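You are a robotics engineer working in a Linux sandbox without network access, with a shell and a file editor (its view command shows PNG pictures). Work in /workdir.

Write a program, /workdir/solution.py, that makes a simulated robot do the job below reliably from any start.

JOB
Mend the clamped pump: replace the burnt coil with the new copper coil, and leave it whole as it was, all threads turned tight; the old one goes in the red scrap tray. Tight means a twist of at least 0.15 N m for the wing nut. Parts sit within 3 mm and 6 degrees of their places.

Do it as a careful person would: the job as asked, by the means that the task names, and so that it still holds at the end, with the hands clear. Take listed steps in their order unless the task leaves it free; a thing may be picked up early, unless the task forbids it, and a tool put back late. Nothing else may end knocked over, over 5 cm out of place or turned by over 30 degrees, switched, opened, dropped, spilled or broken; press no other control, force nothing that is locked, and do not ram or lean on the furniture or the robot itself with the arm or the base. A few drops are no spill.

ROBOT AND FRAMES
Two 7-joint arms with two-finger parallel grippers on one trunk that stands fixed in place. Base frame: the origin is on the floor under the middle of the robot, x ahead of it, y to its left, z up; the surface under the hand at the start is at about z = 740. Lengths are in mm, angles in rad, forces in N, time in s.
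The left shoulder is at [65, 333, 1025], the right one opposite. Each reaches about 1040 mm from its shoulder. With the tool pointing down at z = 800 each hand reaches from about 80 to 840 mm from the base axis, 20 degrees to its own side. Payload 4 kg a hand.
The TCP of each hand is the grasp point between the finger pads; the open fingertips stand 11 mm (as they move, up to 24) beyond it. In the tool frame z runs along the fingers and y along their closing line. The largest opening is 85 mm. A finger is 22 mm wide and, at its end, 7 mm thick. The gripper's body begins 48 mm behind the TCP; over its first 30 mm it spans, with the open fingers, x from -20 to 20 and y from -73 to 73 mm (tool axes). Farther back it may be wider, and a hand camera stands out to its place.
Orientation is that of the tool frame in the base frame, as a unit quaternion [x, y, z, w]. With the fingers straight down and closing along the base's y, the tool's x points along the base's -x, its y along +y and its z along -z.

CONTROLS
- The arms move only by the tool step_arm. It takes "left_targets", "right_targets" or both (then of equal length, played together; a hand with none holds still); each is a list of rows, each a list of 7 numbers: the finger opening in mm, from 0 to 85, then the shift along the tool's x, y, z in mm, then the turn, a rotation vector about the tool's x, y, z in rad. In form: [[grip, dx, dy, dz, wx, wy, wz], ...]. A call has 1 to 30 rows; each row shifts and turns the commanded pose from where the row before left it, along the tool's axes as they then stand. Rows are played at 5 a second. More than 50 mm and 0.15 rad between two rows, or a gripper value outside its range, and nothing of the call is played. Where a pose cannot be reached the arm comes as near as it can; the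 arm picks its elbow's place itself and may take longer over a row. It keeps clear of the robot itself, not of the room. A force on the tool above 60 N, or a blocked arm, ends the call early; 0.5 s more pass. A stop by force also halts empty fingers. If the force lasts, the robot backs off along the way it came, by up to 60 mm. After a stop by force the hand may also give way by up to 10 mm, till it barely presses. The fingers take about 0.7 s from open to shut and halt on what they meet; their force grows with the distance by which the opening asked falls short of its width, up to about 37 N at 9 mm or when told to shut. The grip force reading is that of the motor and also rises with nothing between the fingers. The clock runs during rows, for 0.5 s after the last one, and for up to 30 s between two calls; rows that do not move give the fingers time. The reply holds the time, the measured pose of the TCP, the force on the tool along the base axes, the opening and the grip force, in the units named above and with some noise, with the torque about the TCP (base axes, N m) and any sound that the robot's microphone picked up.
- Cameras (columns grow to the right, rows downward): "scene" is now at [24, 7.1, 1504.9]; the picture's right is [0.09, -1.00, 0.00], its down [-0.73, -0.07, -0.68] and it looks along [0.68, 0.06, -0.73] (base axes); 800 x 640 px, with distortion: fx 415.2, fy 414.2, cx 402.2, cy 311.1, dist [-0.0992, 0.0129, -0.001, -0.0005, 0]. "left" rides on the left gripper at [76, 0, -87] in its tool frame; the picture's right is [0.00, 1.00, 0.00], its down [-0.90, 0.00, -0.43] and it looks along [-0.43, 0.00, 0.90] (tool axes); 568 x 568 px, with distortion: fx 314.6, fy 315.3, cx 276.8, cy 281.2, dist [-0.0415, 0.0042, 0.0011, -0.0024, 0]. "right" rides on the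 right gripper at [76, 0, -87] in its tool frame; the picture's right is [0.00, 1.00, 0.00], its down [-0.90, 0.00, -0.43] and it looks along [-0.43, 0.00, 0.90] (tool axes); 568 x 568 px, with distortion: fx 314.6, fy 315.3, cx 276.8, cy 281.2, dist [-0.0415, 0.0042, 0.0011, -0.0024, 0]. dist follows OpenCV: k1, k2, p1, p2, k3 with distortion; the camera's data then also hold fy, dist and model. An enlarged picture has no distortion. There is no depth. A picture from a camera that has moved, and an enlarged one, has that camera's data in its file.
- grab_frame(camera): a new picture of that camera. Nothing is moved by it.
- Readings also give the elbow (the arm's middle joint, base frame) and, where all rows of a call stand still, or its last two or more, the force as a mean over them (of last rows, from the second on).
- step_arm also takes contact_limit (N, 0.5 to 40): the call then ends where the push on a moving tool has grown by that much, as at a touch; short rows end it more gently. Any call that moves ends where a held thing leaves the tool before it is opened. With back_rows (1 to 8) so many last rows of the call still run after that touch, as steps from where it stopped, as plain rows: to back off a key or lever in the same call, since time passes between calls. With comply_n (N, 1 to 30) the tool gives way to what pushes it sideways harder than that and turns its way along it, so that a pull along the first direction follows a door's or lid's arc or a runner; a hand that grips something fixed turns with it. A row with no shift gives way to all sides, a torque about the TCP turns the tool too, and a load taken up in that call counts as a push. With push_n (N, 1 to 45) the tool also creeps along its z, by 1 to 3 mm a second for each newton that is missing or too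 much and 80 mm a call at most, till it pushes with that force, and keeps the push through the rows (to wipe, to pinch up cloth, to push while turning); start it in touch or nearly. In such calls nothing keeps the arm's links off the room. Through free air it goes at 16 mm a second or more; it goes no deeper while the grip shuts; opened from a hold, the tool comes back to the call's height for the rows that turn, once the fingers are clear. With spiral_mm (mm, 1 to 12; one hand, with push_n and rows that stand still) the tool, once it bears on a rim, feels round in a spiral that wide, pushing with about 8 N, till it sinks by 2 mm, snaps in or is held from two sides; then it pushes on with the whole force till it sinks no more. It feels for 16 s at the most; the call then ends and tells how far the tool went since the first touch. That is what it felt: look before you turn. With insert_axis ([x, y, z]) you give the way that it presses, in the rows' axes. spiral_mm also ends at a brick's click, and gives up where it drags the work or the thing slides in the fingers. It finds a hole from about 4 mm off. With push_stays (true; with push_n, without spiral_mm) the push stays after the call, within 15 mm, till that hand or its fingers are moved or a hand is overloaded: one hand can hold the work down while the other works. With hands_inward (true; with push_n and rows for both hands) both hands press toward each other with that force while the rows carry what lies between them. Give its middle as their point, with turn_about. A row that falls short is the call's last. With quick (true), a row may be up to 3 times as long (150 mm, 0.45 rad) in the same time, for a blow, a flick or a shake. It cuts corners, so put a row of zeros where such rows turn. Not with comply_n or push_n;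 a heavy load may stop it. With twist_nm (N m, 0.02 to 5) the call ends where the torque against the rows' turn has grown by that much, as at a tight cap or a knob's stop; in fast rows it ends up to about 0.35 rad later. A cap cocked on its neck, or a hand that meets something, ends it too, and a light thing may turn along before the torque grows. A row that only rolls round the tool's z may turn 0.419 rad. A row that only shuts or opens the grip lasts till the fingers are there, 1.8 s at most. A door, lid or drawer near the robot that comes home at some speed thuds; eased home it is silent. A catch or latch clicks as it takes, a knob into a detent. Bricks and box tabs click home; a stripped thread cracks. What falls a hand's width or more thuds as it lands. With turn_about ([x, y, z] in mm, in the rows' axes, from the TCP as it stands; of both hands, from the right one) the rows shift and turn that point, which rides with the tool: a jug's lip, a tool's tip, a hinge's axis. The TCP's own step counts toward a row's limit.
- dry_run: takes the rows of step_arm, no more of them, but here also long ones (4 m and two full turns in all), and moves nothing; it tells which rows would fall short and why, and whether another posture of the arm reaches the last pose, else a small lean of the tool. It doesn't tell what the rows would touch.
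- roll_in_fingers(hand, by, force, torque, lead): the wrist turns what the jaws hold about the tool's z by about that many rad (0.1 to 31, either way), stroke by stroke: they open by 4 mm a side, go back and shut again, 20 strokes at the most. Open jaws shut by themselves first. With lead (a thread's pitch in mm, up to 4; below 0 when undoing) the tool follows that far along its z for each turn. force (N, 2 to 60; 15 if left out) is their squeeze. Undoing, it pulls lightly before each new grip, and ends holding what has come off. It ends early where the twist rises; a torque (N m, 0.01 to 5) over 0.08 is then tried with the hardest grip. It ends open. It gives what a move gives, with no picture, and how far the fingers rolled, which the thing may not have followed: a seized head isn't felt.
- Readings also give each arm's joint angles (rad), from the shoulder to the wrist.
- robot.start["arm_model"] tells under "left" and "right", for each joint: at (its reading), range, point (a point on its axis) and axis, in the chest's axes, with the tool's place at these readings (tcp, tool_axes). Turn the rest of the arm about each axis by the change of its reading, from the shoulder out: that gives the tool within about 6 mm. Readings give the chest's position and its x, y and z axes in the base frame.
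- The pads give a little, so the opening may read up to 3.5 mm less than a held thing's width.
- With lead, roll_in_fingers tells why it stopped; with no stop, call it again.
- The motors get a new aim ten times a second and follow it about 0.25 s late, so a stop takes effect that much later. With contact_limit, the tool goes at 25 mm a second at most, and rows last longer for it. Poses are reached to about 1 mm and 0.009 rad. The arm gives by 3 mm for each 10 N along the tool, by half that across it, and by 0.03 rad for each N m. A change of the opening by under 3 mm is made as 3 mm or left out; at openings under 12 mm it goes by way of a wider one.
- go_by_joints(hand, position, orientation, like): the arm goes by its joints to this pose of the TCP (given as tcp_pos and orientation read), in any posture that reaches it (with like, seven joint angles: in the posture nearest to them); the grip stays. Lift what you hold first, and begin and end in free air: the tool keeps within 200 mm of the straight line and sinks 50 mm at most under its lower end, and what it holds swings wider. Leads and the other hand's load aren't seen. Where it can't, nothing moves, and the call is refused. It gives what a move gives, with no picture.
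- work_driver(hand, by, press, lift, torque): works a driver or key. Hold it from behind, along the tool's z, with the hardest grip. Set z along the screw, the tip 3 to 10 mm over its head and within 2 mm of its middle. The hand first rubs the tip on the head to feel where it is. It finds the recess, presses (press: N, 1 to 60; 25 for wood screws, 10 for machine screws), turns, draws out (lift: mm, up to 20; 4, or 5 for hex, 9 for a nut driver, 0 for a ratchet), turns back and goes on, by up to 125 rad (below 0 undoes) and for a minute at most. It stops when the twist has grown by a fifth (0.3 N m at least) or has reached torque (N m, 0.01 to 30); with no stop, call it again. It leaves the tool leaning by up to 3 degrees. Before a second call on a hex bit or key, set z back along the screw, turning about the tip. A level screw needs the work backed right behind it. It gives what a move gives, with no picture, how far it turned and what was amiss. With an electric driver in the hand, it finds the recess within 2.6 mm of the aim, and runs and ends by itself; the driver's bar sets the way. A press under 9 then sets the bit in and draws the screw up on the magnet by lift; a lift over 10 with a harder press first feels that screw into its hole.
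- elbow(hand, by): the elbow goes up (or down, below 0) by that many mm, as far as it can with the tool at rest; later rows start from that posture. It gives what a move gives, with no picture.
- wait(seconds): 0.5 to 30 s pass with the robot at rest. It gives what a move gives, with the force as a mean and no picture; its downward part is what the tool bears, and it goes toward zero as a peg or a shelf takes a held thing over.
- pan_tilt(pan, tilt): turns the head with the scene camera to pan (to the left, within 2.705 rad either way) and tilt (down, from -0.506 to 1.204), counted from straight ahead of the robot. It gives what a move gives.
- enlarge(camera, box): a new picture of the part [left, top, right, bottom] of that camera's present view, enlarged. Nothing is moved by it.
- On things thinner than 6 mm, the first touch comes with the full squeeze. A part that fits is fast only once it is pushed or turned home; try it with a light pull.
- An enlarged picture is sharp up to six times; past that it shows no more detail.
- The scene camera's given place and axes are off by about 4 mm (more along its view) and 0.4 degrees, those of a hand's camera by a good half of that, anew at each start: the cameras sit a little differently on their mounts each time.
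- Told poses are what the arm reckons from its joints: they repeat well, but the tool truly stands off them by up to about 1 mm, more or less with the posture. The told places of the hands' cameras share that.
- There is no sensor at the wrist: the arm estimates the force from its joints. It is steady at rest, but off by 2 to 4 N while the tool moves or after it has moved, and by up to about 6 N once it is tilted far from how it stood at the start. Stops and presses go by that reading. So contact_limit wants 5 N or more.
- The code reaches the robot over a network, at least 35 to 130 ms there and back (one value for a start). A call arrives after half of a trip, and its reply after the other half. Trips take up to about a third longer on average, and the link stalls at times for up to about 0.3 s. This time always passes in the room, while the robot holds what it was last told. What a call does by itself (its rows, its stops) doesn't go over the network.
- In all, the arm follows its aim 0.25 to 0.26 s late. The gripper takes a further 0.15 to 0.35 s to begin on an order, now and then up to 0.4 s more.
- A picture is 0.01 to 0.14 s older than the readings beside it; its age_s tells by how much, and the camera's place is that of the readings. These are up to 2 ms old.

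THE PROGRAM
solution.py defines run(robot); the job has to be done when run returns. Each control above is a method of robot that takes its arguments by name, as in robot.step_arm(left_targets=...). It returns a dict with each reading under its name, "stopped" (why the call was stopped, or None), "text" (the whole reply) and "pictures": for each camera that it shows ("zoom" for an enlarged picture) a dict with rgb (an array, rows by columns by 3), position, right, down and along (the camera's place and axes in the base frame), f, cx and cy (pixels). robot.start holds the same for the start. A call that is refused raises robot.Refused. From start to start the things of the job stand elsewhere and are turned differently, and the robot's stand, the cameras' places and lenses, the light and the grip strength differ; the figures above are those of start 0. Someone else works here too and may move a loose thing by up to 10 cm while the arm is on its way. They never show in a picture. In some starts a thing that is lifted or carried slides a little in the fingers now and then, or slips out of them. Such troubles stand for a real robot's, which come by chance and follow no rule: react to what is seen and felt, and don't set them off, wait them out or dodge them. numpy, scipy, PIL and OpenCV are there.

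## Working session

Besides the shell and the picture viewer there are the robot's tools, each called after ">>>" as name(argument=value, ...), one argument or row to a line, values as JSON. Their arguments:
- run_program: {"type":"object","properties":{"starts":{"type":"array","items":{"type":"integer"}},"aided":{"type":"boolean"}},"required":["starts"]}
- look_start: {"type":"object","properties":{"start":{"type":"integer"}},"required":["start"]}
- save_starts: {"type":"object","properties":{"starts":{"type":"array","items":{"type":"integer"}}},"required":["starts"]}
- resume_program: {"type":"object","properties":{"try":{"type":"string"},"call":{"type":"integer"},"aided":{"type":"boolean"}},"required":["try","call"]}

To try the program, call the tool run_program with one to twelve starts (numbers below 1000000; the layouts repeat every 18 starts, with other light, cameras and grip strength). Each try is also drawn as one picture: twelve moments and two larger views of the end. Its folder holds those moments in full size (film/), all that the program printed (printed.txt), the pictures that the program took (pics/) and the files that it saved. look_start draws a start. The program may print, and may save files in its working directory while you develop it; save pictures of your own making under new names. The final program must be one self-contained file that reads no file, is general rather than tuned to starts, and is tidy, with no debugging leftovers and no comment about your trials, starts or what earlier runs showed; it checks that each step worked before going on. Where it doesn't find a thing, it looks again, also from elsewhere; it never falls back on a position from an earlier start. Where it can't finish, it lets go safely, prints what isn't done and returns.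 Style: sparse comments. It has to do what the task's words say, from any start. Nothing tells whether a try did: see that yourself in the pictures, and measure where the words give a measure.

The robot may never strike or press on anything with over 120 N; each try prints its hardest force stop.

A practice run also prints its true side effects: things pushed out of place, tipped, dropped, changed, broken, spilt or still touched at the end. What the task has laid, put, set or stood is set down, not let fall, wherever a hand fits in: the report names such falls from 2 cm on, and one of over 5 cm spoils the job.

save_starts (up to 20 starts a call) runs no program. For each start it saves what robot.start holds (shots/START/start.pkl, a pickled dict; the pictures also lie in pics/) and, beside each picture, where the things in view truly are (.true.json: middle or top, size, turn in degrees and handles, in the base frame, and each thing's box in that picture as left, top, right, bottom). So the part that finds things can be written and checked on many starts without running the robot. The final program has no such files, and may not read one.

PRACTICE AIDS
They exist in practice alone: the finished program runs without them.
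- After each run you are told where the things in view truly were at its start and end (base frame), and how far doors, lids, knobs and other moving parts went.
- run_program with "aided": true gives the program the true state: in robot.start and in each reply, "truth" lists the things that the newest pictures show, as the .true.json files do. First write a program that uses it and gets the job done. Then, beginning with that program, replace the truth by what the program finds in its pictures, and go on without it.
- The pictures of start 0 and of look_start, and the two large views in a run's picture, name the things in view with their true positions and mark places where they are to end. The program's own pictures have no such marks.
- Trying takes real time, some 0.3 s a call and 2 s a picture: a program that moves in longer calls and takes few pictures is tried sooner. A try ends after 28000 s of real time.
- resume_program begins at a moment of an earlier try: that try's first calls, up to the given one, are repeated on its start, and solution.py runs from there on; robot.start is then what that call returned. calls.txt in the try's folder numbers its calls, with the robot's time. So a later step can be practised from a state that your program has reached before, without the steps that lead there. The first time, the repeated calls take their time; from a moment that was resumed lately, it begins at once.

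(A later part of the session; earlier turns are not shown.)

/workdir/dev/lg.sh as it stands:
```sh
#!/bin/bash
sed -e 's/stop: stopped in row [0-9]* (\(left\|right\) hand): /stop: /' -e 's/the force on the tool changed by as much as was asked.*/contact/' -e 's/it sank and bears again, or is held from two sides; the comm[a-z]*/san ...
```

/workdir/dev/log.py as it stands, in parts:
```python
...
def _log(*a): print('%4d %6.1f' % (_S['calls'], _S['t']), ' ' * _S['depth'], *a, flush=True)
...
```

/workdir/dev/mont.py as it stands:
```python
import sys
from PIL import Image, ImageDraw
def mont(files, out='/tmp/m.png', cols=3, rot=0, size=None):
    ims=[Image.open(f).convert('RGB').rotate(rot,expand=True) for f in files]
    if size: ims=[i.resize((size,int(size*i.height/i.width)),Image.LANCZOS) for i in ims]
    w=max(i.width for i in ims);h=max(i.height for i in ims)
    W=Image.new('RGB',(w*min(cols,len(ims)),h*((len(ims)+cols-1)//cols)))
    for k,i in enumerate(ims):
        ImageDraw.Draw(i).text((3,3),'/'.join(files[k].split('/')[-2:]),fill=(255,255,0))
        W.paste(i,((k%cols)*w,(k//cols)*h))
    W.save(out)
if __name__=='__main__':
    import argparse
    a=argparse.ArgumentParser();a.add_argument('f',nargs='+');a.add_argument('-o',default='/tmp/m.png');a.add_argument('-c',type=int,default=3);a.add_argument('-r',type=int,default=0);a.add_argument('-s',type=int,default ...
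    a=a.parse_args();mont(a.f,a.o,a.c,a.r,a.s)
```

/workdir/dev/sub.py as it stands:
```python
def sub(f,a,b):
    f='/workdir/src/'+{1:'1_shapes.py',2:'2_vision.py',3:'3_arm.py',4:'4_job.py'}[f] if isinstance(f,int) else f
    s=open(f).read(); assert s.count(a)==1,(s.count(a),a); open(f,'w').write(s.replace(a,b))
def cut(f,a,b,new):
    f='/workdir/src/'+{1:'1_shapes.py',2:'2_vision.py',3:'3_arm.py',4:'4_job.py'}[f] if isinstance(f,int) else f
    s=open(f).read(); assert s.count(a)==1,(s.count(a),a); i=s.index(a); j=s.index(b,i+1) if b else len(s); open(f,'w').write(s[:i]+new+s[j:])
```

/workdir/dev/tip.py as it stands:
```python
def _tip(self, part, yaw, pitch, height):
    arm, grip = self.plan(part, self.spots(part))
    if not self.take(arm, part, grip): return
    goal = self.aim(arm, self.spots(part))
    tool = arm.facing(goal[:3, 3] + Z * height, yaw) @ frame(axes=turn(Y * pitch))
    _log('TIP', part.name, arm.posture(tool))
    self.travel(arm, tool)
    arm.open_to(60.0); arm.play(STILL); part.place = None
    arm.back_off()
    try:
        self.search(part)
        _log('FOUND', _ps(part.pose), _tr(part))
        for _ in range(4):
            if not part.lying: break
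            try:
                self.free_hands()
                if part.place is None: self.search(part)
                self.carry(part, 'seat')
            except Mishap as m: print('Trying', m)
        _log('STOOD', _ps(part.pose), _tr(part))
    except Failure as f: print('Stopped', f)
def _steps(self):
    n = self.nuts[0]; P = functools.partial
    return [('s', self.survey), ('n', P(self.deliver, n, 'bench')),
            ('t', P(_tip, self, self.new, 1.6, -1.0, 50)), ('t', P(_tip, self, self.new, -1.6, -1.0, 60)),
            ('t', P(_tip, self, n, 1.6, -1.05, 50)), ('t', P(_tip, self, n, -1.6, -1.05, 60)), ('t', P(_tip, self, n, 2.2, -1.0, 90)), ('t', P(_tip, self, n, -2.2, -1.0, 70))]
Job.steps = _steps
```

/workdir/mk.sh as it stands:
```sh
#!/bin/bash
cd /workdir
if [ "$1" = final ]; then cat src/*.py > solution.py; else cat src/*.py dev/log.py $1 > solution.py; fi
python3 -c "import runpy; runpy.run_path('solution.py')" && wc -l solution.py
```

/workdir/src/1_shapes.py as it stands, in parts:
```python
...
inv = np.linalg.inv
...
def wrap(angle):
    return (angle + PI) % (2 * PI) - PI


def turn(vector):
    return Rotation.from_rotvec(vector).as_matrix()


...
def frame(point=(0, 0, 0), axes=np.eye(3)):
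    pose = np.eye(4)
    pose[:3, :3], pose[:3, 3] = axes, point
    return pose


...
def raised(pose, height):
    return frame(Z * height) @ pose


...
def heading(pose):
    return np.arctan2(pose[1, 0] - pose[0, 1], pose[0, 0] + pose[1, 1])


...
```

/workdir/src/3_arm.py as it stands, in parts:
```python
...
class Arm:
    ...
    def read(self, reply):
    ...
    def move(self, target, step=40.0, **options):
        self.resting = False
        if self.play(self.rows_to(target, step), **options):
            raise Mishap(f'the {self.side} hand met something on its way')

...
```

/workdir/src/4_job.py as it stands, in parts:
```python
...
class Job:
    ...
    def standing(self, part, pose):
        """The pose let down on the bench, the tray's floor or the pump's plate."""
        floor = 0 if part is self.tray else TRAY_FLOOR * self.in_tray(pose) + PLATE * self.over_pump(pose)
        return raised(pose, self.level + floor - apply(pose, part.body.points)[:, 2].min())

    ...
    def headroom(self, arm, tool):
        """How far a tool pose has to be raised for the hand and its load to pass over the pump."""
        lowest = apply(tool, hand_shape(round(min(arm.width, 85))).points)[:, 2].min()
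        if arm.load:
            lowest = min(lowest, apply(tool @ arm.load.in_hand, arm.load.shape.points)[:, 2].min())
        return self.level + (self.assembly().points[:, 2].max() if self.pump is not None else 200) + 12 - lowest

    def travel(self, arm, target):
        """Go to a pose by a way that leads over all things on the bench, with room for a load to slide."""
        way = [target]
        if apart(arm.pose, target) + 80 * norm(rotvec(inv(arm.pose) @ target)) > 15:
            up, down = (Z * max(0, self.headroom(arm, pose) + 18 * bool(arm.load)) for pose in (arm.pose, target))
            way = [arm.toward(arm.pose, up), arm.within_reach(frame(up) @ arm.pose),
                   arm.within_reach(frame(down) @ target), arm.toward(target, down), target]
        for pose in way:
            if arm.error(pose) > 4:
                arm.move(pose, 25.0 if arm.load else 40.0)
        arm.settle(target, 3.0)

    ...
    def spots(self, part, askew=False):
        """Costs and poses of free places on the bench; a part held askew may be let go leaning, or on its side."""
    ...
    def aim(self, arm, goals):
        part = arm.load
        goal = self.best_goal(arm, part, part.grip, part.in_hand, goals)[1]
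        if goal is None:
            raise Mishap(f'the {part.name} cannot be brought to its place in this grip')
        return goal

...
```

>>> run_program(
  starts=[3],
  aided=true,
)

```text
start 3: the program ran to its end; ended at 265 s after 144 calls; force stops 1, the hardest at 72 N; side effects: none; picture: runs/016_start3/film.png
truly, at the start (base frame, mm): copper coil middle [668.0, 121.0, 783.0], turned -90.0 degrees; new copper coil middle [682.0, -48.0, 759.0], turned -75.0 degrees; terminal bridge middle [668.0, 100.0, 807.0], turned -90.0 degrees; rotor housing middle [668.0, 100.0, 833.0], turned -90.0 degrees; seal ring middle [668.0, 100.0, 848.0], turned -90.0 degrees; volute cover middle [654.0, 100.0, 875.0], turned -90.0 degrees; wing nut middle [668.0, 153.0, 867.0], turned -90.0 degrees; wing nut middle [668.0, 47.0, 867.0], turned -90.0 degrees; burnt coil middle [668.0, 79.0, 783.0], turned -90.0 degrees; red scrap tray top [547.0, 54.0, 744.0], turned -97.0 degrees; thumb nut middle [576.0, 473.0, 759.0], turned -90.0 degrees; rotor middle [688.0, 410.0, 824.0], turned -90.0 degrees; red scrap tray middle [547.0, 54.0, 757.0], turned -97.0 degrees; thumb nut middle [576.0, 523.0, 759.0], turned -90.0 degrees; spinner cap middle [631.0, 515.0, 763.0], turned -90.0 degrees; link plug middle [688.0, 465.0, 766.0], turned -90.0 degrees
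truly, at the end (base frame, mm): copper coil middle [668.0, 121.0, 783.0], turned -90.0 degrees; new copper coil middle [641.0, 284.0, 759.0], turned -90.0 degrees; terminal bridge middle [668.0, 100.0, 807.0], turned -90.0 degrees; rotor housing middle [668.0, 100.0, 833.0], turned -90.0 degrees; seal ring middle [668.0, 100.0, 848.0], turned -90.0 degrees; volute cover middle [654.0, 100.0, 875.0], turned -90.0 degrees; wing nut middle [668.0, 153.0, 867.0], turned -89.0 degrees; wing nut middle [514.0, 258.0, 749.0], turned 135.0 degrees; burnt coil middle [668.0, 79.0, 783.0], turned -90.0 degrees; red scrap tray top [547.0, 54.0, 744.0], turned -97.0 degrees; thumb nut middle [576.0, 523.0, 759.0], turned -90.0 degrees; thumb nut middle [576.0, 473.0, 759.0], turned -90.0 degrees; thumb nut middle [576.0, 573.0, 759.0], turned -90.0 degrees
...................................................................................................................................................................................................................................................................................................................................................................................................................................................................................................................................................................................................................................................................................................................................................................................................................................................................................................................................................................................................................................................................................................................................................................................................................................................................................................................................................................................................................................................................................................................................................................................................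................................................................................................................................................................................................................................................................................................................................................................................................................................................................................................................................................................................................................................................................................................................................................................................................................................................................................................................................................................................................
```

```bash
cd /workdir; n=$(ls runs | tail -1 | cut -c1-3); echo $n; ./dev/lg.sh $n | sed -n '/TIP/,$p' | grep -v 'stop: contact\|take \|set_down\|let_go\|look_at_load.*nut' | cut -c1-160 | head -90
```

```text
016
 129 234.1 TIP new coil [0.5 1.2 0. 1.1 0.9 1.5 0.8]
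 132 243.4 stop: the force on the tool passed its limit at 72 N (the readings 
Stopped: the left hand met something on its way. Not done: t; t; t; t; t; t.
 136 251.2 match COIL 0.79 (tint 0.79) [640.9 285. 780.2] y0.0 l0.3
 136 251.2 look_at_load left -> True slid [ 0.2 -0. -0.1] [-0. -0.3 -0. ] [640.9 285. 780.2] y0.0 l0.3 TRUE [642.0, 284.0] foot 780.0 y0.0 t0
 138 255.2 lower left 5 -> gap 0.1 off [-0.3 -0.3] TRUE [641.0, 284.0] foot 740.0 y0.0 t1
 141 258.1 match COIL 0.93 (tint 0.71) [640.3 284.8 740.3] y0.5 l0.0
 141 258.1 look left new coil -> True [640.3 284.8 740.3] y0.5 l0.0 TRUE [641.0, 284.0] foot 740.0 y0.0 t0
 144 264.5 END
................................................................................................................................................................
```

```bash
cd /workdir; ls runs/016_start3/film; grep -n "force on the tool passed" runs/016_start3/printed.txt | cut -c1-200; sed -n 128,134p runs/016_start3/calls.txt; python3 dev/mont.py $(ls runs/016_start3/film/* | tail -4) -c 2 -s 600 -o /tmp/m.png
```

```text
00_0s.png
01_22s.png
02_40s.png
03_61s.png
04_81s.png
05_98s.png
06_119s.png
07_139s.png
08_166s.png
09_196s.png
10_231s.png
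11_265s.png
61: 132  243.4    stop: stopped in row 8 (left hand): the force on the tool passed its limit at 72 N (the readings  
128 232.8 s step_arm
129 234.1 s step_arm
130 236.2 s step_arm
131 241.0 s step_arm
132 243.4 s step_arm
133 245.3 s step_arm
134 249.4 s step_arm
```

View /tmp/m.png

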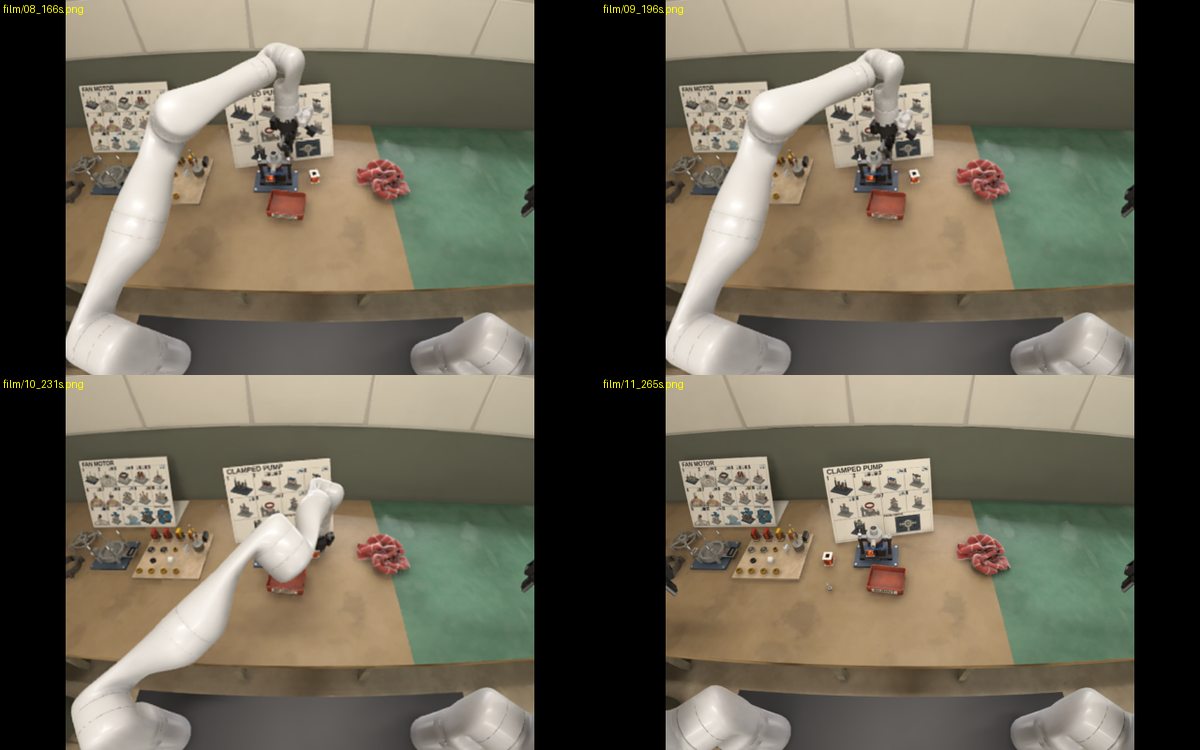

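```bash
cd /workdir; cat > /tmp/e.py <<'EOF'
exec(open('/workdir/dev/sub.py').read())
sub(4, "                arm.move(pose, 25.0 if arm.load else 40.0)\n", "                low = self.headroom(arm, pose) > 1 and pose[2, 3] < arm.pose[2, 3]\n                arm.move(pose, 15.0 if low else 25.0 if arm.load else 40.0)\n")
cut('/workdir/dev/tip.py', "    goal = self.aim(arm, self.spots(part))", "    _log('TIP'", """    y = inv(part.in_hand)[:3, 1]
    goals = [(c - 0.2 * abs(wrap(heading(g))) + abs(wrap(heading(g) - yaw)) * .3, raised(self.standing(part, g @ frame(axes=turn(y * pitch))), height)) for c, g in self.spots(part)]
    tool = self.aim(arm, goals) @ inv(part.in_hand)
""")
sub('/workdir/dev/tip.py', "1.6, -1.0, 50)), ('t', P(_tip, self, self.new, -1.6, -1.0, 60))", "1.6, 1.1, 10)), ('t', P(_tip, self, self.new, -1.6, 1.1, 20))")
sub('/workdir/dev/tip.py', "1.6, -1.05, 50)), ('t', P(_tip, self, n, -1.6, -1.05, 60)), ('t', P(_tip, self, n, 2.2, -1.0, 90)), ('t', P(_tip, self, n, -2.2, -1.0, 70))", "1.6, 1.15, 20)), ('t', P(_tip, self, n, -1.6, 1.15, 30)), ('t', P(_tip, self, n, 2.6, 1.0, 60)), ('t', P(_tip, self, n, 0, 1.1, 40))")
EOF
python3 /tmp/e.py; ./mk.sh dev/tip.py
```

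```text
1534 solution.py
```

>>> run_program(
  starts=[3],
  aided=true,
)

```text
start 3: the program ran to its end; ended at 258 s after 146 calls; force stops 0; side effects: none; picture: runs/017_start3/film.png
truly, at the start (base frame, mm): copper coil middle [668.0, 121.0, 783.0], turned -90.0 degrees; new copper coil middle [682.0, -48.0, 759.0], turned -75.0 degrees; terminal bridge middle [668.0, 100.0, 807.0], turned -90.0 degrees; rotor housing middle [668.0, 100.0, 833.0], turned -90.0 degrees; seal ring middle [668.0, 100.0, 848.0], turned -90.0 degrees; volute cover middle [654.0, 100.0, 875.0], turned -90.0 degrees; wing nut middle [668.0, 153.0, 867.0], turned -90.0 degrees; wing nut middle [668.0, 47.0, 867.0], turned -90.0 degrees; burnt coil middle [668.0, 79.0, 783.0], turned -90.0 degrees; red scrap tray top [547.0, 54.0, 744.0], turned -97.0 degrees; thumb nut middle [576.0, 473.0, 759.0], turned -90.0 degrees; rotor middle [688.0, 410.0, 824.0], turned -90.0 degrees; red scrap tray middle [547.0, 54.0, 757.0], turned -97.0 degrees; thumb nut middle [576.0, 523.0, 759.0], turned -90.0 degrees; spinner cap middle [631.0, 515.0, 763.0], turned -90.0 degrees; link plug middle [688.0, 465.0, 766.0], turned -90.0 degrees
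truly, at the end (base frame, mm): copper coil middle [668.0, 121.0, 783.0], turned -90.0 degrees; new copper coil middle [641.0, 285.0, 759.0], turned -90.0 degrees; terminal bridge middle [668.0, 100.0, 807.0], turned -90.0 degrees; rotor housing middle [668.0, 100.0, 833.0], turned -90.0 degrees; seal ring middle [668.0, 100.0, 848.0], turned -90.0 degrees; volute cover middle [654.0, 100.0, 875.0], turned -90.0 degrees; wing nut middle [668.0, 153.0, 867.0], turned -90.0 degrees; wing nut middle [510.0, 254.0, 749.0], turned -90.0 degrees; burnt coil middle [668.0, 79.0, 783.0], turned -90.0 degrees; red scrap tray top [547.0, 54.0, 744.0], turned -97.0 degrees; thumb nut middle [576.0, 523.0, 759.0], turned -90.0 degrees; thumb nut middle [576.0, 473.0, 759.0], turned -90.0 degrees; thumb nut middle [576.0, 573.0, 759.0], turned -90.0 degrees
...................................................................................................................................................................................................................................................................................................................................................................................................................................................................................................................................................................................................................................................................................................................................................................................................................................................................................................................................................................................................................................................................................................................................................................................................................................................................................................................................................................................................................................................................................................................................................................................................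................................................................................................................................................................................................................................................................................................................................................................................................................................................................................................................................................................................................................................................................................................................................................................................................................................................................................................................................................................................................
```

```bash
cd /workdir; n=$(ls runs | tail -1 | cut -c1-3); echo $n; ./dev/lg.sh $n | sed -n '/TIP/,$p' | grep -v 'stop: contact\|take \|set_down\|let_go\|look_at_load.*nut' | cut -c1-160 | head -90
```

```text
017
```

```bash
cd /workdir; ./dev/lg.sh 017 | tail -14 | cut -c1-200
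```

```text
 130 227.5 match COIL 0.94 (tint 0.72) [681.6 -47.5 740.7] y14.9 l0.1
 130 227.5 look left new coil -> True [681.6 -47.5 740.7] y14.9 l0.1 TRUE [682.0, -48.0] foot 740.0 y15.0 t0
 133 233.6 shut_on left new coil -> 34.0 [678.3 -48.3 778.1] j [ 0.8 1.2 0.6 0.8 -0.5 1.2 -0.7] TRUE [682.0, -48.0] foot 740.0 y15.0 t0
Stopped: the new coil cannot be brought to its place in this grip. Not done: t; t; t; t; t; t.
 134 235.0 set_down left bench
 138 244.8 match COIL 0.79 (tint 0.79) [639.7 285.3 778.9] y0.2 l0.2
 138 244.8 look_at_load left -> True slid [-0.4 -0.2 0.4] [-0. -0. 0.1] [639.7 285.3 778.9] y0.2 l0.2 TRUE [641.0, 285.0] foot 778.0 y0.0 t0
 140 248.9 stop: contact
 140 248.9 lower left 5 -> gap 0.4 off [0.1 0.7] TRUE [641.0, 285.0] foot 740.0 y0.0 t0
 142 252.0 let_go left bench -> Mz -0.04
 143 252.0 match COIL 0.91 (tint 0.72) [640.2 285.9 740.5] y-0.0 l0.0
 143 252.0 look left new coil -> True [640.2 285.9 740.5] y-0.0 l0.0 TRUE [641.0, 285.0] foot 740.0 y0.0 t0
 146 258.3 END
..............................................................................................................................................................................................
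```

```bash
cd /workdir && wc -l src/* && cat src/1_shapes.py && cat mk.sh
```

```text
  253 src/1_shapes.py
  285 src/2_vision.py
  146 src/3_arm.py
  741 src/4_job.py
 1425 total
"""Replace the burnt coil of the clamped pump.

Things are found by fitting wire models of them to enlarged camera pictures.
Poses are 4x4 matrices in mm; a part's origin is the middle of its underside.
"""
import contextlib
import copy
import functools

import cv2
import numpy as np
from scipy.spatial.transform import Rotation

PI = np.pi
X, Y, Z = np.eye(3)
inv = np.linalg.inv
norm = np.linalg.norm


# ---------------------------------------------------------------- geometry

def unit(v):
    return v / np.maximum(norm(v, axis=-1, keepdims=True), 1e-9)


def wrap(angle):
    return (angle + PI) % (2 * PI) - PI


def turn(vector):
    return Rotation.from_rotvec(vector).as_matrix()


def rotvec(matrix):
    return Rotation.from_matrix(matrix[:3, :3]).as_rotvec()


def frame(point=(0, 0, 0), axes=np.eye(3)):
    pose = np.eye(4)
    pose[:3, :3], pose[:3, 3] = axes, point
    return pose


def apply(pose, points):
    return np.asarray(points, float) @ pose[:3, :3].T + pose[:3, 3]


def raised(pose, height):
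    return frame(Z * height) @ pose


def nudged(pose, shift, spin, centre):
    """The pose turned about a point, then shifted, both in base axes."""
    return frame(centre + shift, turn(spin)) @ frame(-centre) @ pose


def spun(pose, angle, axis=Z):
    return nudged(pose, 0, axis * angle, pose[:3, 3])


def apart(a, b):
    """The level distance of two poses."""
    return norm(a[:2, 3] - b[:2, 3])


def angle_about(axis, a, b):
    return np.arctan2(axis @ np.cross(a, b), a @ b)


def downward(yaw, pitch=0.0):
    """Tool axes with the fingers down; at no yaw they close along y."""
    return turn(Z * yaw) @ turn(Y * pitch) @ np.diag([-1.0, 1.0, -1.0])


def heading(pose):
    return np.arctan2(pose[1, 0] - pose[0, 1], pose[0, 0] + pose[1, 1])


def lean(pose):
    return np.arccos(np.clip(pose[2, 2], -1, 1))


def fan(reach, step):
    """Values to both sides of zero, the smallest first."""
    ticks = np.arange(-np.ceil(reach / step), np.ceil(reach / step) + 1) * step
    return ticks[np.argsort(np.abs(ticks))]


def grid(reach, step, u=X, v=Y):
    ticks = fan(reach, step)
    a, b = (m.ravel() for m in np.meshgrid(ticks, ticks))
    keep = np.hypot(a, b) <= reach + step / 2
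    return np.outer(a[keep], u) + np.outer(b[keep], v)


# ------------------------------------------------------------------ shapes

class Prism:
    """A convex outline drawn out along z; a hole has rims but no body."""

    def __init__(self, outline, z0, z1, tint=None, hole=False):
        a = np.array(outline, float)
        if np.sum(a[:, 0] * np.roll(a[:, 1], -1) - a[:, 1] * np.roll(a[:, 0], -1)) < 0:
            a = a[::-1]
        b, count = np.roll(a, -1, 0), len(a)
        side = unit(np.c_[b[:, 1] - a[:, 1], a[:, 0] - b[:, 0], np.zeros(count)])
        up = np.tile(Z, (count, 1))
        a0, b0, a1, b1 = (np.c_[q, np.full(count, z)] for z in (z0, z1) for q in (a, b))
        self.tint, self.hole = tint, hole
        self.normals = np.r_[side, [Z, -Z]]
        self.offsets = np.r_[np.sum(side * a0, 1), z1, -z0]
        # An edge is its two ends and the normals of its two faces.
        if hole:
            edges = [(a1, b1, up, up), (a0, b0, -up, -up)]
        else:
            edges = [(a1, b1, side, up), (a0, b0, side, -up), (a0, a1, side, np.roll(side, 1, 0))]
        self.edges = np.concatenate(edges, 1)

    def at(self, pose):
        other = copy.copy(self)
        other.normals = self.normals @ pose[:3, :3].T
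        other.offsets = self.offsets + other.normals @ pose[:3, 3]
        other.edges = self.edges @ pose[:3, :3].T
        other.edges[:2] += pose[:3, 3]
        return other


def box(x, y, half_x, half_y, z0, z1, tint=None, hole=False, corner=0):
    arc = np.linspace(0, PI / 2, 5 if corner else 1)
    outline = [(x + sx * (half_x - corner + corner * np.cos(t)), y + sy * (half_y - corner + corner * np.sin(t)))
               for sx, sy in ((1, 1), (-1, 1), (-1, -1), (1, -1)) for t in arc[::sx * sy]]
    return Prism(outline, z0, z1, tint, hole)


def disc(x, y, radius, z0, z1, tint=None, hole=False, sides=None):
    sides = sides or (16 if radius < 5 else 24 if radius < 12 else 40)
    t = np.arange(sides) * 2 * PI / sides
    radius *= 1 + (PI / sides) ** 2 / 3
    return Prism(np.c_[x + radius * np.cos(t), y + radius * np.sin(t)], z0, z1, tint, hole)


class Shape:
    """Prisms that form one rigid thing, with points along their edges."""

    def __init__(self, prisms, spacing=1.5):
        self.prisms = prisms
        self.solids = [p for p in prisms if not p.hole]
        a, b, first, second = np.concatenate([p.edges for p in prisms], 1)
        counts = np.maximum(1, np.round(norm(b - a, axis=1) / spacing)).astype(int)
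        i = np.repeat(np.arange(len(a)), counts)
        t = np.concatenate([(np.arange(c) + 0.5) / c for c in counts])[:, None]
        points = a[i] + t * (b - a)[i]
        buried = sum(((points @ s.normals.T - s.offsets).max(1) < -0.3) for s in self.solids) > 0
        order = np.random.default_rng(0).permutation(np.flatnonzero(~buried))
        i = i[order]
        self.points, self.tangents = points[order], unit(b - a)[i]
        self.faces = first[i], second[i]
        bend = np.sum(first[i] * second[i], 1)
        self.rounded = (bend > 0.9) & (bend < 0.9999)
        self.middle = (a.min(0) + a.max(0)) / 2
        self.radius = norm(a - self.middle, axis=1).max()

    def entry(self, origins, rays, slack=0.2):
        """For each solid, at which multiple of its ray each line enters it."""
        found = []
        for solid in self.solids:
            rate = rays @ solid.normals.T
            rate[np.abs(rate) < 1e-9] = 1e-9
            t = (solid.offsets - slack - origins @ solid.normals.T) / rate
            near = np.where(rate < 0, t, 0).max(1).clip(0)
            found.append(np.where(near < np.where(rate > 0, t, np.inf).min(1), near, np.inf))
        return np.array(found)

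    def hides(self, points, eye):
        return self.entry(points, eye - points).min(0) < 1

    def facing(self, eye, most):
        """Indices of the edge points that show from a place."""
        first, second = (np.sum((eye - self.points) * n, 1) > 0 for n in self.faces)
        i = np.flatnonzero(np.where(self.rounded, first != second, first | second))[:most]
        return i[~self.hides(self.points[i], eye)]

    def gap(self, points):
        """Roughly, the least distance of the points from the body."""
        return min((points @ s.normals.T - s.offsets).max(1).min() for s in self.solids)


def joined(members):
    return Shape([p.at(pose) for shape, pose in members for p in shape.prisms], 2.0)


BOTH = (-1, 1)
ACROSS_X = frame(axes=np.c_[Y, Z, X])
ACROSS_Y = frame(axes=np.c_[X, Z, -Y])
STUD_Y, STUD_TOP, LEG_Y, PLATE = 53.0, 127.0, 21.0, 9.5

STAND = Shape(
    [box(0, 0, 54.8, 84.8, 0, PLATE, 'blue'), box(0, 0, 25.9, 62.4, PLATE, 23.5), box(0, 0, 16.8, 2, 23.5, 62)]
    + [disc(46 * s, 76 * t, 4.45, PLATE, 12.6, sides=6) for s in BOTH for t in BOTH]
    + [p for s in BOTH for p in (disc(0, STUD_Y * s, 6.35, 23.5, 96), disc(0, STUD_Y * s, 2.85, 96, 126.6),
                                 box(0, LEG_Y * s, 8.85, 6.75, 23.5, 89.7))], 2.0)


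def coil_shape(flange, wire):
    return Shape([box(0, 0, 19, 17, 0, 1.8, flange), box(0, 0, 19, 17, 36.2, 38, flange),
                  box(0, 0, 17.5, 15.6, 1.8, 36.2, wire, corner=6), box(0, 0, 9.4, 7.45, 0, 38, hole=True)], 1.0)


COIL, BURNT_COIL = coil_shape('pale', 'red'), coil_shape('dark', 'dark')
BRIDGE = Shape(
    [box(0, 0, 16.95, 37.9, 0, 8.9, 'blue')]
    + [p for s in BOTH for p in (box(0, LEG_Y * s, 9.7, 7.8, 0, 8.9, hole=True), box(0, 27 * s, 23, 3, 4.2, 4.8))], 1.0)
HOUSING = Shape(
    [disc(0, 0, 13.2, 0, 23.5, 'dark'), disc(0, 0, 27.8, 23.5, 31.3, 'dark'), box(0, 0, 6.9, 47, 23.5, 30.7, 'dark'),
     disc(0, 0, 26.45, 31.3, 39), disc(0, 0, 21.15, 31.3, 39, hole=True), disc(0, 0, 5.8, 38, 52.2, 'pale')]
    + [p for s in BOTH for p in (disc(0, STUD_Y * s, 8.9, 23.5, 39, 'dark'),
                                 disc(0, STUD_Y * s, 3.35, 23.5, 39, hole=True))])
COVER = Shape(
    [disc(0, 0, 28, 0, 21.8, 'pale'), disc(0, 0, 13.9, 21.8, 46, 'pale'), disc(0, 0, 15.2, 39.5, 41.5, 'pale'),
     disc(0, 0, 10.8, 0, 46, hole=True), box(0, 0, 7, 48, 0, 5.7, 'pale'),
     disc(0, 10.7, 8.5, -56, -20, 'pale').at(ACROSS_X)]
    + [p for s in BOTH for p in (disc(0, STUD_Y * s, 9, 0, 5.7, 'pale'), disc(0, STUD_Y * s, 3.4, 0, 5.7, hole=True))])
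NUT = Shape(
    [disc(0, 0, 6.7, 0, 9, 'pale'), disc(0, 0, 3.3, 0, 9, hole=True)]
    + [Prism([(5.1 * s, 2.5), (14 * s, 7.6), (15.15 * s, 18), (9.3 * s, 18), (5.1 * s, 9)], -1.5, 1.5).at(ACROSS_Y)
       for s in BOTH], 0.6)
TRAY_FLOOR = 4.0
TRAY = Shape([box(0, 0, 65, 50, 2, 34.3, 'red', corner=8), box(0, 0, 62.4, 47.4, 2, 34.3, hole=True, corner=6)], 2.5)
TRAY_WALLS = Shape([box(0, 0, 65, 50, 0, TRAY_FLOOR)]
                   + [p for s in BOTH for p in (box(63 * s, 0, 2, 50, 0, 35), box(0, 48 * s, 65, 2, 0, 35))], 5.0)


def fingertip(opening):
    """How far the fingertips stand beyond the TCP; they swing out as they shut."""
    return np.sqrt(57.5 ** 2 - (opening / 2 - 5.7) ** 2) - 33


@functools.lru_cache(None)
def hand_shape(opening, whole=True):
    """The gripper in the tool frame; whole, with its camera and the wrist."""
    tip, half = fingertip(opening), opening / 2
    prisms = [box(0, 0, 20, 37, -100, -48 if whole else -58)]
    if whole:
        prisms += [disc(0, 0, 42, -140, -78, sides=16), disc(0, 0, 48, -300, -140, sides=16),
                   box(80, 0, 22, 20, -120, -76), box(50, 0, 25, 48, -185, -140)]
    for s in BOTH:
        finger = [(half + 7, tip - 8), (half + 12, tip - 12), (half + 18, tip - 40), (half + 31, tip - 55),
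                  (half + 31, tip - 68), (half + 1, tip - 55), (half + 1, tip - 37)]
        link = [(half + 1, tip - 42), (half + 12, tip - 42), (half + 31, -80), (7, -80)]
        prisms += [box(0, s * (half + 3.5), 11, 3.5, tip - 37.5, tip),
                   Prism(np.array(finger) * [s, 1], -13.5, 13.5).at(ACROSS_X),
                   Prism(np.array(link) * [s, 1], -20, 20).at(ACROSS_X)]
    return Shape(prisms, 5.0)
#!/bin/bash
cd /workdir
if [ "$1" = final ]; then cat src/*.py > solution.py; else cat src/*.py dev/log.py $1 > solution.py; fi
python3 -c "import runpy; runpy.run_path('solution.py')" && wc -l solution.py
```

```bash
cd /workdir && cat src/2_vision.py
```

```text
# ------------------------------------------------------------------ vision

def chroma(rgb):
    """Redness, blueness and lightness of colours."""
    r, g, b = np.moveaxis(rgb.astype(np.float32) + 4, -1, 0)
    return np.log(r / g), np.log(b / g), g


def tinted(rgb, tint):
    redness, blueness, light = chroma(rgb)
    warmth = redness - blueness
    if tint == 'red':
        return (redness > 0.33) & (light > 20)
    if tint == 'blue':
        return (warmth < -0.06) & (redness < 0.02) & (blueness > 0)
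    if tint == 'pale':
        return (np.abs(warmth) < 0.24) & (light > 55)
    return (light < 60) | ((light < 150) & (warmth < 0.24))


def white_balance(rgb):
    """The gains that make the lightest things in a picture grey."""
    pixels = cv2.blur(np.asarray(rgb), (3, 3)).reshape(-1, 3)
    pixels = pixels[pixels.max(1) < 250]
    white = np.median(pixels[pixels.min(1) >= np.percentile(pixels.min(1), 98)], 0)
    return np.clip(white[1] / white, 0.85, 1.2)


def camera_pose(picture):
    return frame(picture['position'], np.c_[picture['right'], picture['down'], picture['along']])


class Shot:
    """An undistorted picture, its camera, and the known things that may hide others."""

    def __init__(self, picture, mount, gains=1.0, blockers=()):
        self.rgb = np.uint8(np.minimum(np.asarray(picture['rgb']) * gains, 255))
        self.f, self.centre = picture['f'], np.array([picture['cx'], picture['cy']])
        self.told = camera_pose(picture)
        self.pose = self.told @ mount
        self.blockers = list(blockers)
        self.size = np.array(self.rgb.shape[1::-1])
        self.tone = np.sqrt(self.rgb.astype(np.float32) * 255)
        self.smooth = cv2.GaussianBlur(self.tone, (0, 0), 1.0)

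    @property
    def eye(self):
        return self.pose[:3, 3]

    def project(self, points):
        local = apply(inv(self.pose), points)
        return self.centre + self.f * local[..., :2] / np.maximum(local[..., 2:], 1)

    def rays(self, uv):
        return np.c_[(uv - self.centre) / self.f, np.ones(len(uv))] @ self.pose[:3, :3].T

    def inside(self, uv, border=3):
        return ((uv >= border) & (uv < self.size - border)).all(-1)

    def scale(self, point):
        """Pixels to the mm at a point."""
        return self.f / max((point - self.eye) @ self.pose[:3, 2], 10)

    def sample(self, image, uv):
        uv = uv.astype(np.float32)
        return cv2.remap(image, uv[..., 0], uv[..., 1], cv2.INTER_LINEAR, borderMode=cv2.BORDER_REPLICATE)

    def blocked(self, points, others=()):
        hidden = np.zeros(len(points), bool)
        for shape, pose in [*self.blockers, *others]:
            back = inv(pose)
            hidden |= shape.hides(apply(back, points), apply(back, self.eye))
        return hidden

    def outline(self, shape, pose, others=(), most=1500):
        """The visible edge points of a thing, their pixels and the edges' normals there."""
        i = shape.facing(apply(inv(pose), self.eye), most)
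        points, tangents = apply(pose, shape.points[i]), shape.tangents[i] @ pose[:3, :3].T
        uv = self.project(points)
        along = self.project(points + 0.1 * tangents) - uv
        keep = self.inside(uv) & ~self.blocked(points, others)
        keep &= norm(along, axis=1) > 0.02 * self.scale(apply(pose, shape.middle))
        return points[keep], uv[keep], unit(along[keep])[:, ::-1] * [1, -1]

    def edges_near(self, uv, normals, reach):
        """How far along each normal an edge lies, and how clear it is (0 to 1)."""
        steps = np.arange(-np.ceil(reach) - 1, np.ceil(reach) + 1.1, 0.5)
        line = uv[:, None] + steps[:, None] * normals[:, None]
        tangents = normals[:, None, ::-1] * [1, -1]
        left, mid, right = (self.sample(self.smooth, line + a * tangents) for a in (-1.5, 0, 1.5))
        profile = (left + mid + right) / 3
        across = norm(profile[:, 2:] - profile[:, :-2], axis=2)
        lengthwise = norm(right - left, axis=2)[:, 2:-2] / 3
        inner, steps = across[:, 1:-1], steps[2:-2]
        peak = (inner >= across[:, 2:]) & (inner > across[:, :-2]) & (inner > 2 * lengthwise) & (inner > 2.5)
        merit = peak * np.minimum(inner, 20) * np.exp(-(1.3 * steps / reach) ** 2)
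        i, j = np.arange(len(uv)), merit.argmax(1)
        a, b, c = across[i, j], across[i, j + 1], across[i, j + 2]
        offset = steps[j] + np.clip(0.25 * (a - c) / np.minimum(a - 2 * b + c, -1e-6), -0.5, 0.5)
        return offset, peak[i, j] * np.minimum(b / 10, 1)

    def edge_maps(self, shrink):
        """How much each pixel of a shrunk copy looks like an edge, for eight directions."""
        small = cv2.resize(self.tone, None, fx=shrink, fy=shrink, interpolation=cv2.INTER_AREA)
        small = cv2.GaussianBlur(small, (0, 0), 0.7)
        gx, gy = (cv2.Sobel(small, cv2.CV_32F, a, 1 - a) / 8 for a in (1, 0))
        total = (gx * gx + gy * gy).sum(2) + 1e-6
        maps = []
        for angle in np.arange(8) * PI / 8:
            energy = ((np.cos(angle) * gx + np.sin(angle) * gy) ** 2).sum(2).astype(np.float32)
            response = energy / (energy + 25) * (energy / total) ** 4
            response = (response + cv2.dilate(response, np.ones((3, 3)))) / 2
            maps.append(np.pad(response - 0.6 * cv2.GaussianBlur(response, (0, 0), 6), 1))
        return np.array(maps)

    def tint_share(self, shape, pose, others=()):
        """The share of a thing's visible surface that has the colour it should."""
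        middle = apply(pose, shape.middle)
        uv = self.project(middle) + grid(1, 0.06)[:, :2] * shape.radius * self.scale(middle)
        uv = uv[self.inside(uv)]
        if not len(uv):
            return 0.0
        rays, back = self.rays(uv), inv(pose)
        t = shape.entry(apply(back, self.eye)[None], rays @ back[:3, :3].T, 0.6)
        hit = np.flatnonzero(np.isfinite(t.min(0)))
        hit = hit[~self.blocked(self.eye + rays[hit] * t.min(0)[hit, None], others)]
        tints = np.array([s.tint or '' for s in shape.solids])[t.argmin(0)[hit]]
        rgb = self.rgb[uv[hit, 1].astype(int), uv[hit, 0].astype(int)]
        good = sum(tinted(rgb[tints == name], name).sum() for name in set(tints) - {''})
        return good / (np.sum(tints != '') + 3)


def scan(shot, shape, poses, shifts, step, others=(), keep=4):
    """The best few of all the poses at all the shifts, judged by the picture's edges."""
    shrink = min(1.0, 1.6 / (step * shot.scale(apply(poses[0], shape.middle))))
    maps = shot.edge_maps(shrink)
    rows, cols = maps.shape[1:]
    moves = (shifts @ shot.pose[:3, :3]).astype(np.float32)
    found = []
    for pose in poses:
        points, _, normals = shot.outline(shape, pose, others, 320)
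        if len(points) < 12:
            continue
        way = np.round(np.arctan2(normals[:, 1], normals[:, 0]) * 8 / PI).astype(int) % 8
        x, y, z = (apply(inv(shot.pose), points).astype(np.float32)[:, None] + moves).transpose(2, 0, 1)
        u, v = (np.clip(a / z * (shot.f * shrink) + np.float32((c + 0.5) * shrink + 1), 0, top - 1).astype(np.int32)
                for a, c, top in ((x, shot.centre[0], cols), (y, shot.centre[1], rows)))
        score = maps[way[:, None], v, u].sum(0) / (len(points) + 20)
        found.append((score.max(), frame(shifts[score.argmax()]) @ pose))
    best = []
    for _, pose in sorted(found, key=lambda item: -item[0]):
        probe = shape.points[:30]
        if all(norm(apply(pose, probe) - apply(other, probe), axis=1).mean() > 1.5 * step for other in best):
            best.append(pose)
            if len(best) == keep:
                break
    return best


def pull(shot, shape, pose, reach, others=()):
    """Edge points, their misfit in pixels, its weight, and its change with a shift of the point."""
    points, uv, normals = shot.outline(shape, pose, others)
    if not len(points):
        return points, np.zeros(0), np.zeros(0), points
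    reach = max(2.0, reach * shot.scale(apply(pose, shape.middle)))
    offset, clarity = shot.edges_near(uv, normals, reach)
    x, y, z = apply(inv(shot.pose), points).T
    slope = np.c_[normals, -(normals[:, 0] * x + normals[:, 1] * y) / z] * (shot.f / z)[:, None]
    return points, offset, clarity / (1 + (2.5 * offset / reach) ** 2) / 9, slope @ shot.pose[:3, :3].T


def refine(shot, shape, pose, play, reach, others=(), axes=np.eye(3)):
    """Fit a pose to the edges; play is how freely it may shift and turn along the axes."""
    spread = np.kron(np.eye(2), axes) * np.asarray(play, float)
    start, centre, state = pose, apply(pose, shape.middle), np.zeros(6)
    for share in (1, 0.8, 0.6, 0.4, 0.3, 0.2):
        points, offset, weight, slope = pull(shot, shape, pose, reach * share, others)
        rate = np.c_[slope, np.cross(points - apply(pose, shape.middle), slope)] @ spread
        state += np.linalg.solve(rate.T @ (rate * weight[:, None]) + np.eye(6), rate.T @ (weight * offset) - state)
        pose = nudged(start, *np.split(spread @ state, 2), centre)
    return pose


def agreement(shot, shape, pose, others=()):
    """The share of a thing's edges that the picture shows where the pose puts them."""
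    _, uv, normals = shot.outline(shape, pose, others)
    if not len(uv):
        return 0.0
    near = max(1.2, 0.35 * shot.scale(apply(pose, shape.middle)))
    offset, clarity = shot.edges_near(uv, normals, 1.5 * near)
    return np.sum(np.minimum(2 * clarity, 1) * (np.abs(offset) < near)) / (len(uv) + 20)


def match(shot, shape, poses, shifts, step, play, others=(), axes=np.eye(3), keep=4):
    """The merit and the pose of the best fit of a thing near the poses, of which the first is the likeliest."""
    best = (0.0, poses[0])
    for pose in [poses[0], *scan(shot, shape, poses, shifts, step, others, keep)]:
        pose = refine(shot, shape, pose, play, 1.5 * step, others, axes)
        merit = agreement(shot, shape, pose, others) * min(1.0, 0.3 + 1.4 * shot.tint_share(shape, pose, others))
        if merit > best[0]:
            best = (merit, pose)
    return best


def calibrate(shots, shape, pose):
    """Fit a hand camera's mount and a thing's pose to several shots of the thing."""
    spread = np.r_[2.5, 2.5, 3.5, [0.005] * 3, 8, 8, 3, 0.0005, 0.0005, 0.03, [0.4] * 3 * len(shots)]
    state, start, mount = np.zeros(len(spread)), pose, np.eye(4)
    for reach in (5, 4, 3, 3, 2.5, 2, 1.5, 1.5, 1, 1, 0.7, 0.5, 0.4):
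        stiffness, force = np.eye(len(state)), -state
        for k, shot in enumerate(shots):
            points, offset, weight, slope = pull(shot, shape, pose, reach)
            rate = np.zeros((len(points), len(state)))
            rate[:, :3] = -slope @ shot.pose[:3, :3]
            rate[:, 3:6] = -np.cross(points - shot.eye, slope) @ shot.pose[:3, :3]
            rate[:, 6:12] = np.c_[slope, np.cross(points - pose[:3, 3], slope)]
            rate[:, 12 + 3 * k:15 + 3 * k] = -slope
            rate *= spread
            stiffness = stiffness + rate.T @ (rate * weight[:, None])
            force = force + rate.T @ (weight * offset)
        state = state + np.linalg.solve(stiffness, force)
        value = np.split(state * spread, len(state) // 3)
        mount, pose = frame(value[0], turn(value[1])), nudged(start, value[2], value[3], start[:3, 3])
        for shot, sag in zip(shots, value[4:]):
            shot.pose = frame(sag) @ shot.told @ mount
    return mount, pose


class Plan:
    """A picture redrawn as a view of the bench from above."""

    CELL = 2.5
    POINTS = np.stack(np.meshgrid(np.arange(150, 950, CELL), np.arange(-650, 750, CELL), indexing='ij'), -1)

    def __init__(self, shot, height):
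        uv = shot.project(np.dstack([self.POINTS, np.full(self.POINTS.shape[:2], height)]))
        self.shown = shot.inside(uv)
        self.rgb = shot.sample(cv2.GaussianBlur(shot.rgb, (0, 0), 0.8), uv)

    def patches(self, mask, size, least):
        """The middles of the places where the mask is dense, the densest first."""
        cells = max(3, int(size / self.CELL) | 1)
        density = cv2.GaussianBlur((mask & self.shown).astype(np.float32), (0, 0), cells / 3)
        peaks = (density >= cv2.dilate(density, np.ones((cells, cells)))) & (density > least)
        places = []
        for place in self.POINTS[peaks][np.argsort(-density[peaks])]:
            if all(norm(place - other) > size / 2 for other in places):
                places.append(place)
        return places

    def bare(self, around):
        """Where nothing but the bench top shows."""
        redness, blueness, light = chroma(cv2.GaussianBlur(self.rgb, (0, 0), 1.0))
        near = self.shown & (norm(self.POINTS - around[:2], axis=2) < 350) & (redness > 0.05)
        plain = self.shown & (light > 0.45 * np.median(light[near]))
        for channel, slack in ((redness, 0.09), (blueness, 0.11)):
            plain &= np.abs(channel - np.median(channel[near])) < slack
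        shade = np.log(light)
        return plain & (np.abs(shade - cv2.GaussianBlur(shade, (0, 0), 3.0)) < 0.06)


class Camera:
    """One of the robot's cameras; its mount is the error of the place that it is told to have."""

    def __init__(self, robot, name):
        picture = robot.start['pictures'][name]
        self.robot, self.name = robot, name
        self.f, self.centre = picture['f'], np.array([picture['cx'], picture['cy']])
        self.size = np.array(np.shape(picture['rgb'])[1::-1])
        self.pose, self.mount, self.gains = camera_pose(picture), np.eye(4), white_balance(picture['rgb'])

    def shot(self, point=None, radius=None, blockers=()):
        """The whole view, or the part of it around a point."""
        corner, size = np.zeros(2), self.size
        if point is not None:
            local = apply(inv(self.pose @ self.mount), point)
            scale = self.f / max(local[2], 30)
            size = np.full(2, np.clip(2 * radius * scale, self.size.min() / 6, self.size.min()))
            corner = np.clip(self.centre + scale * local[:2] - size / 2, 0, self.size - size)
        reply = self.robot.enlarge(camera=self.name, box=[int(v) for v in (*corner, *(corner + size))])
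        shot = Shot(reply['pictures']['zoom'], self.mount, self.gains, blockers)
        self.pose = shot.told
        return shot
```

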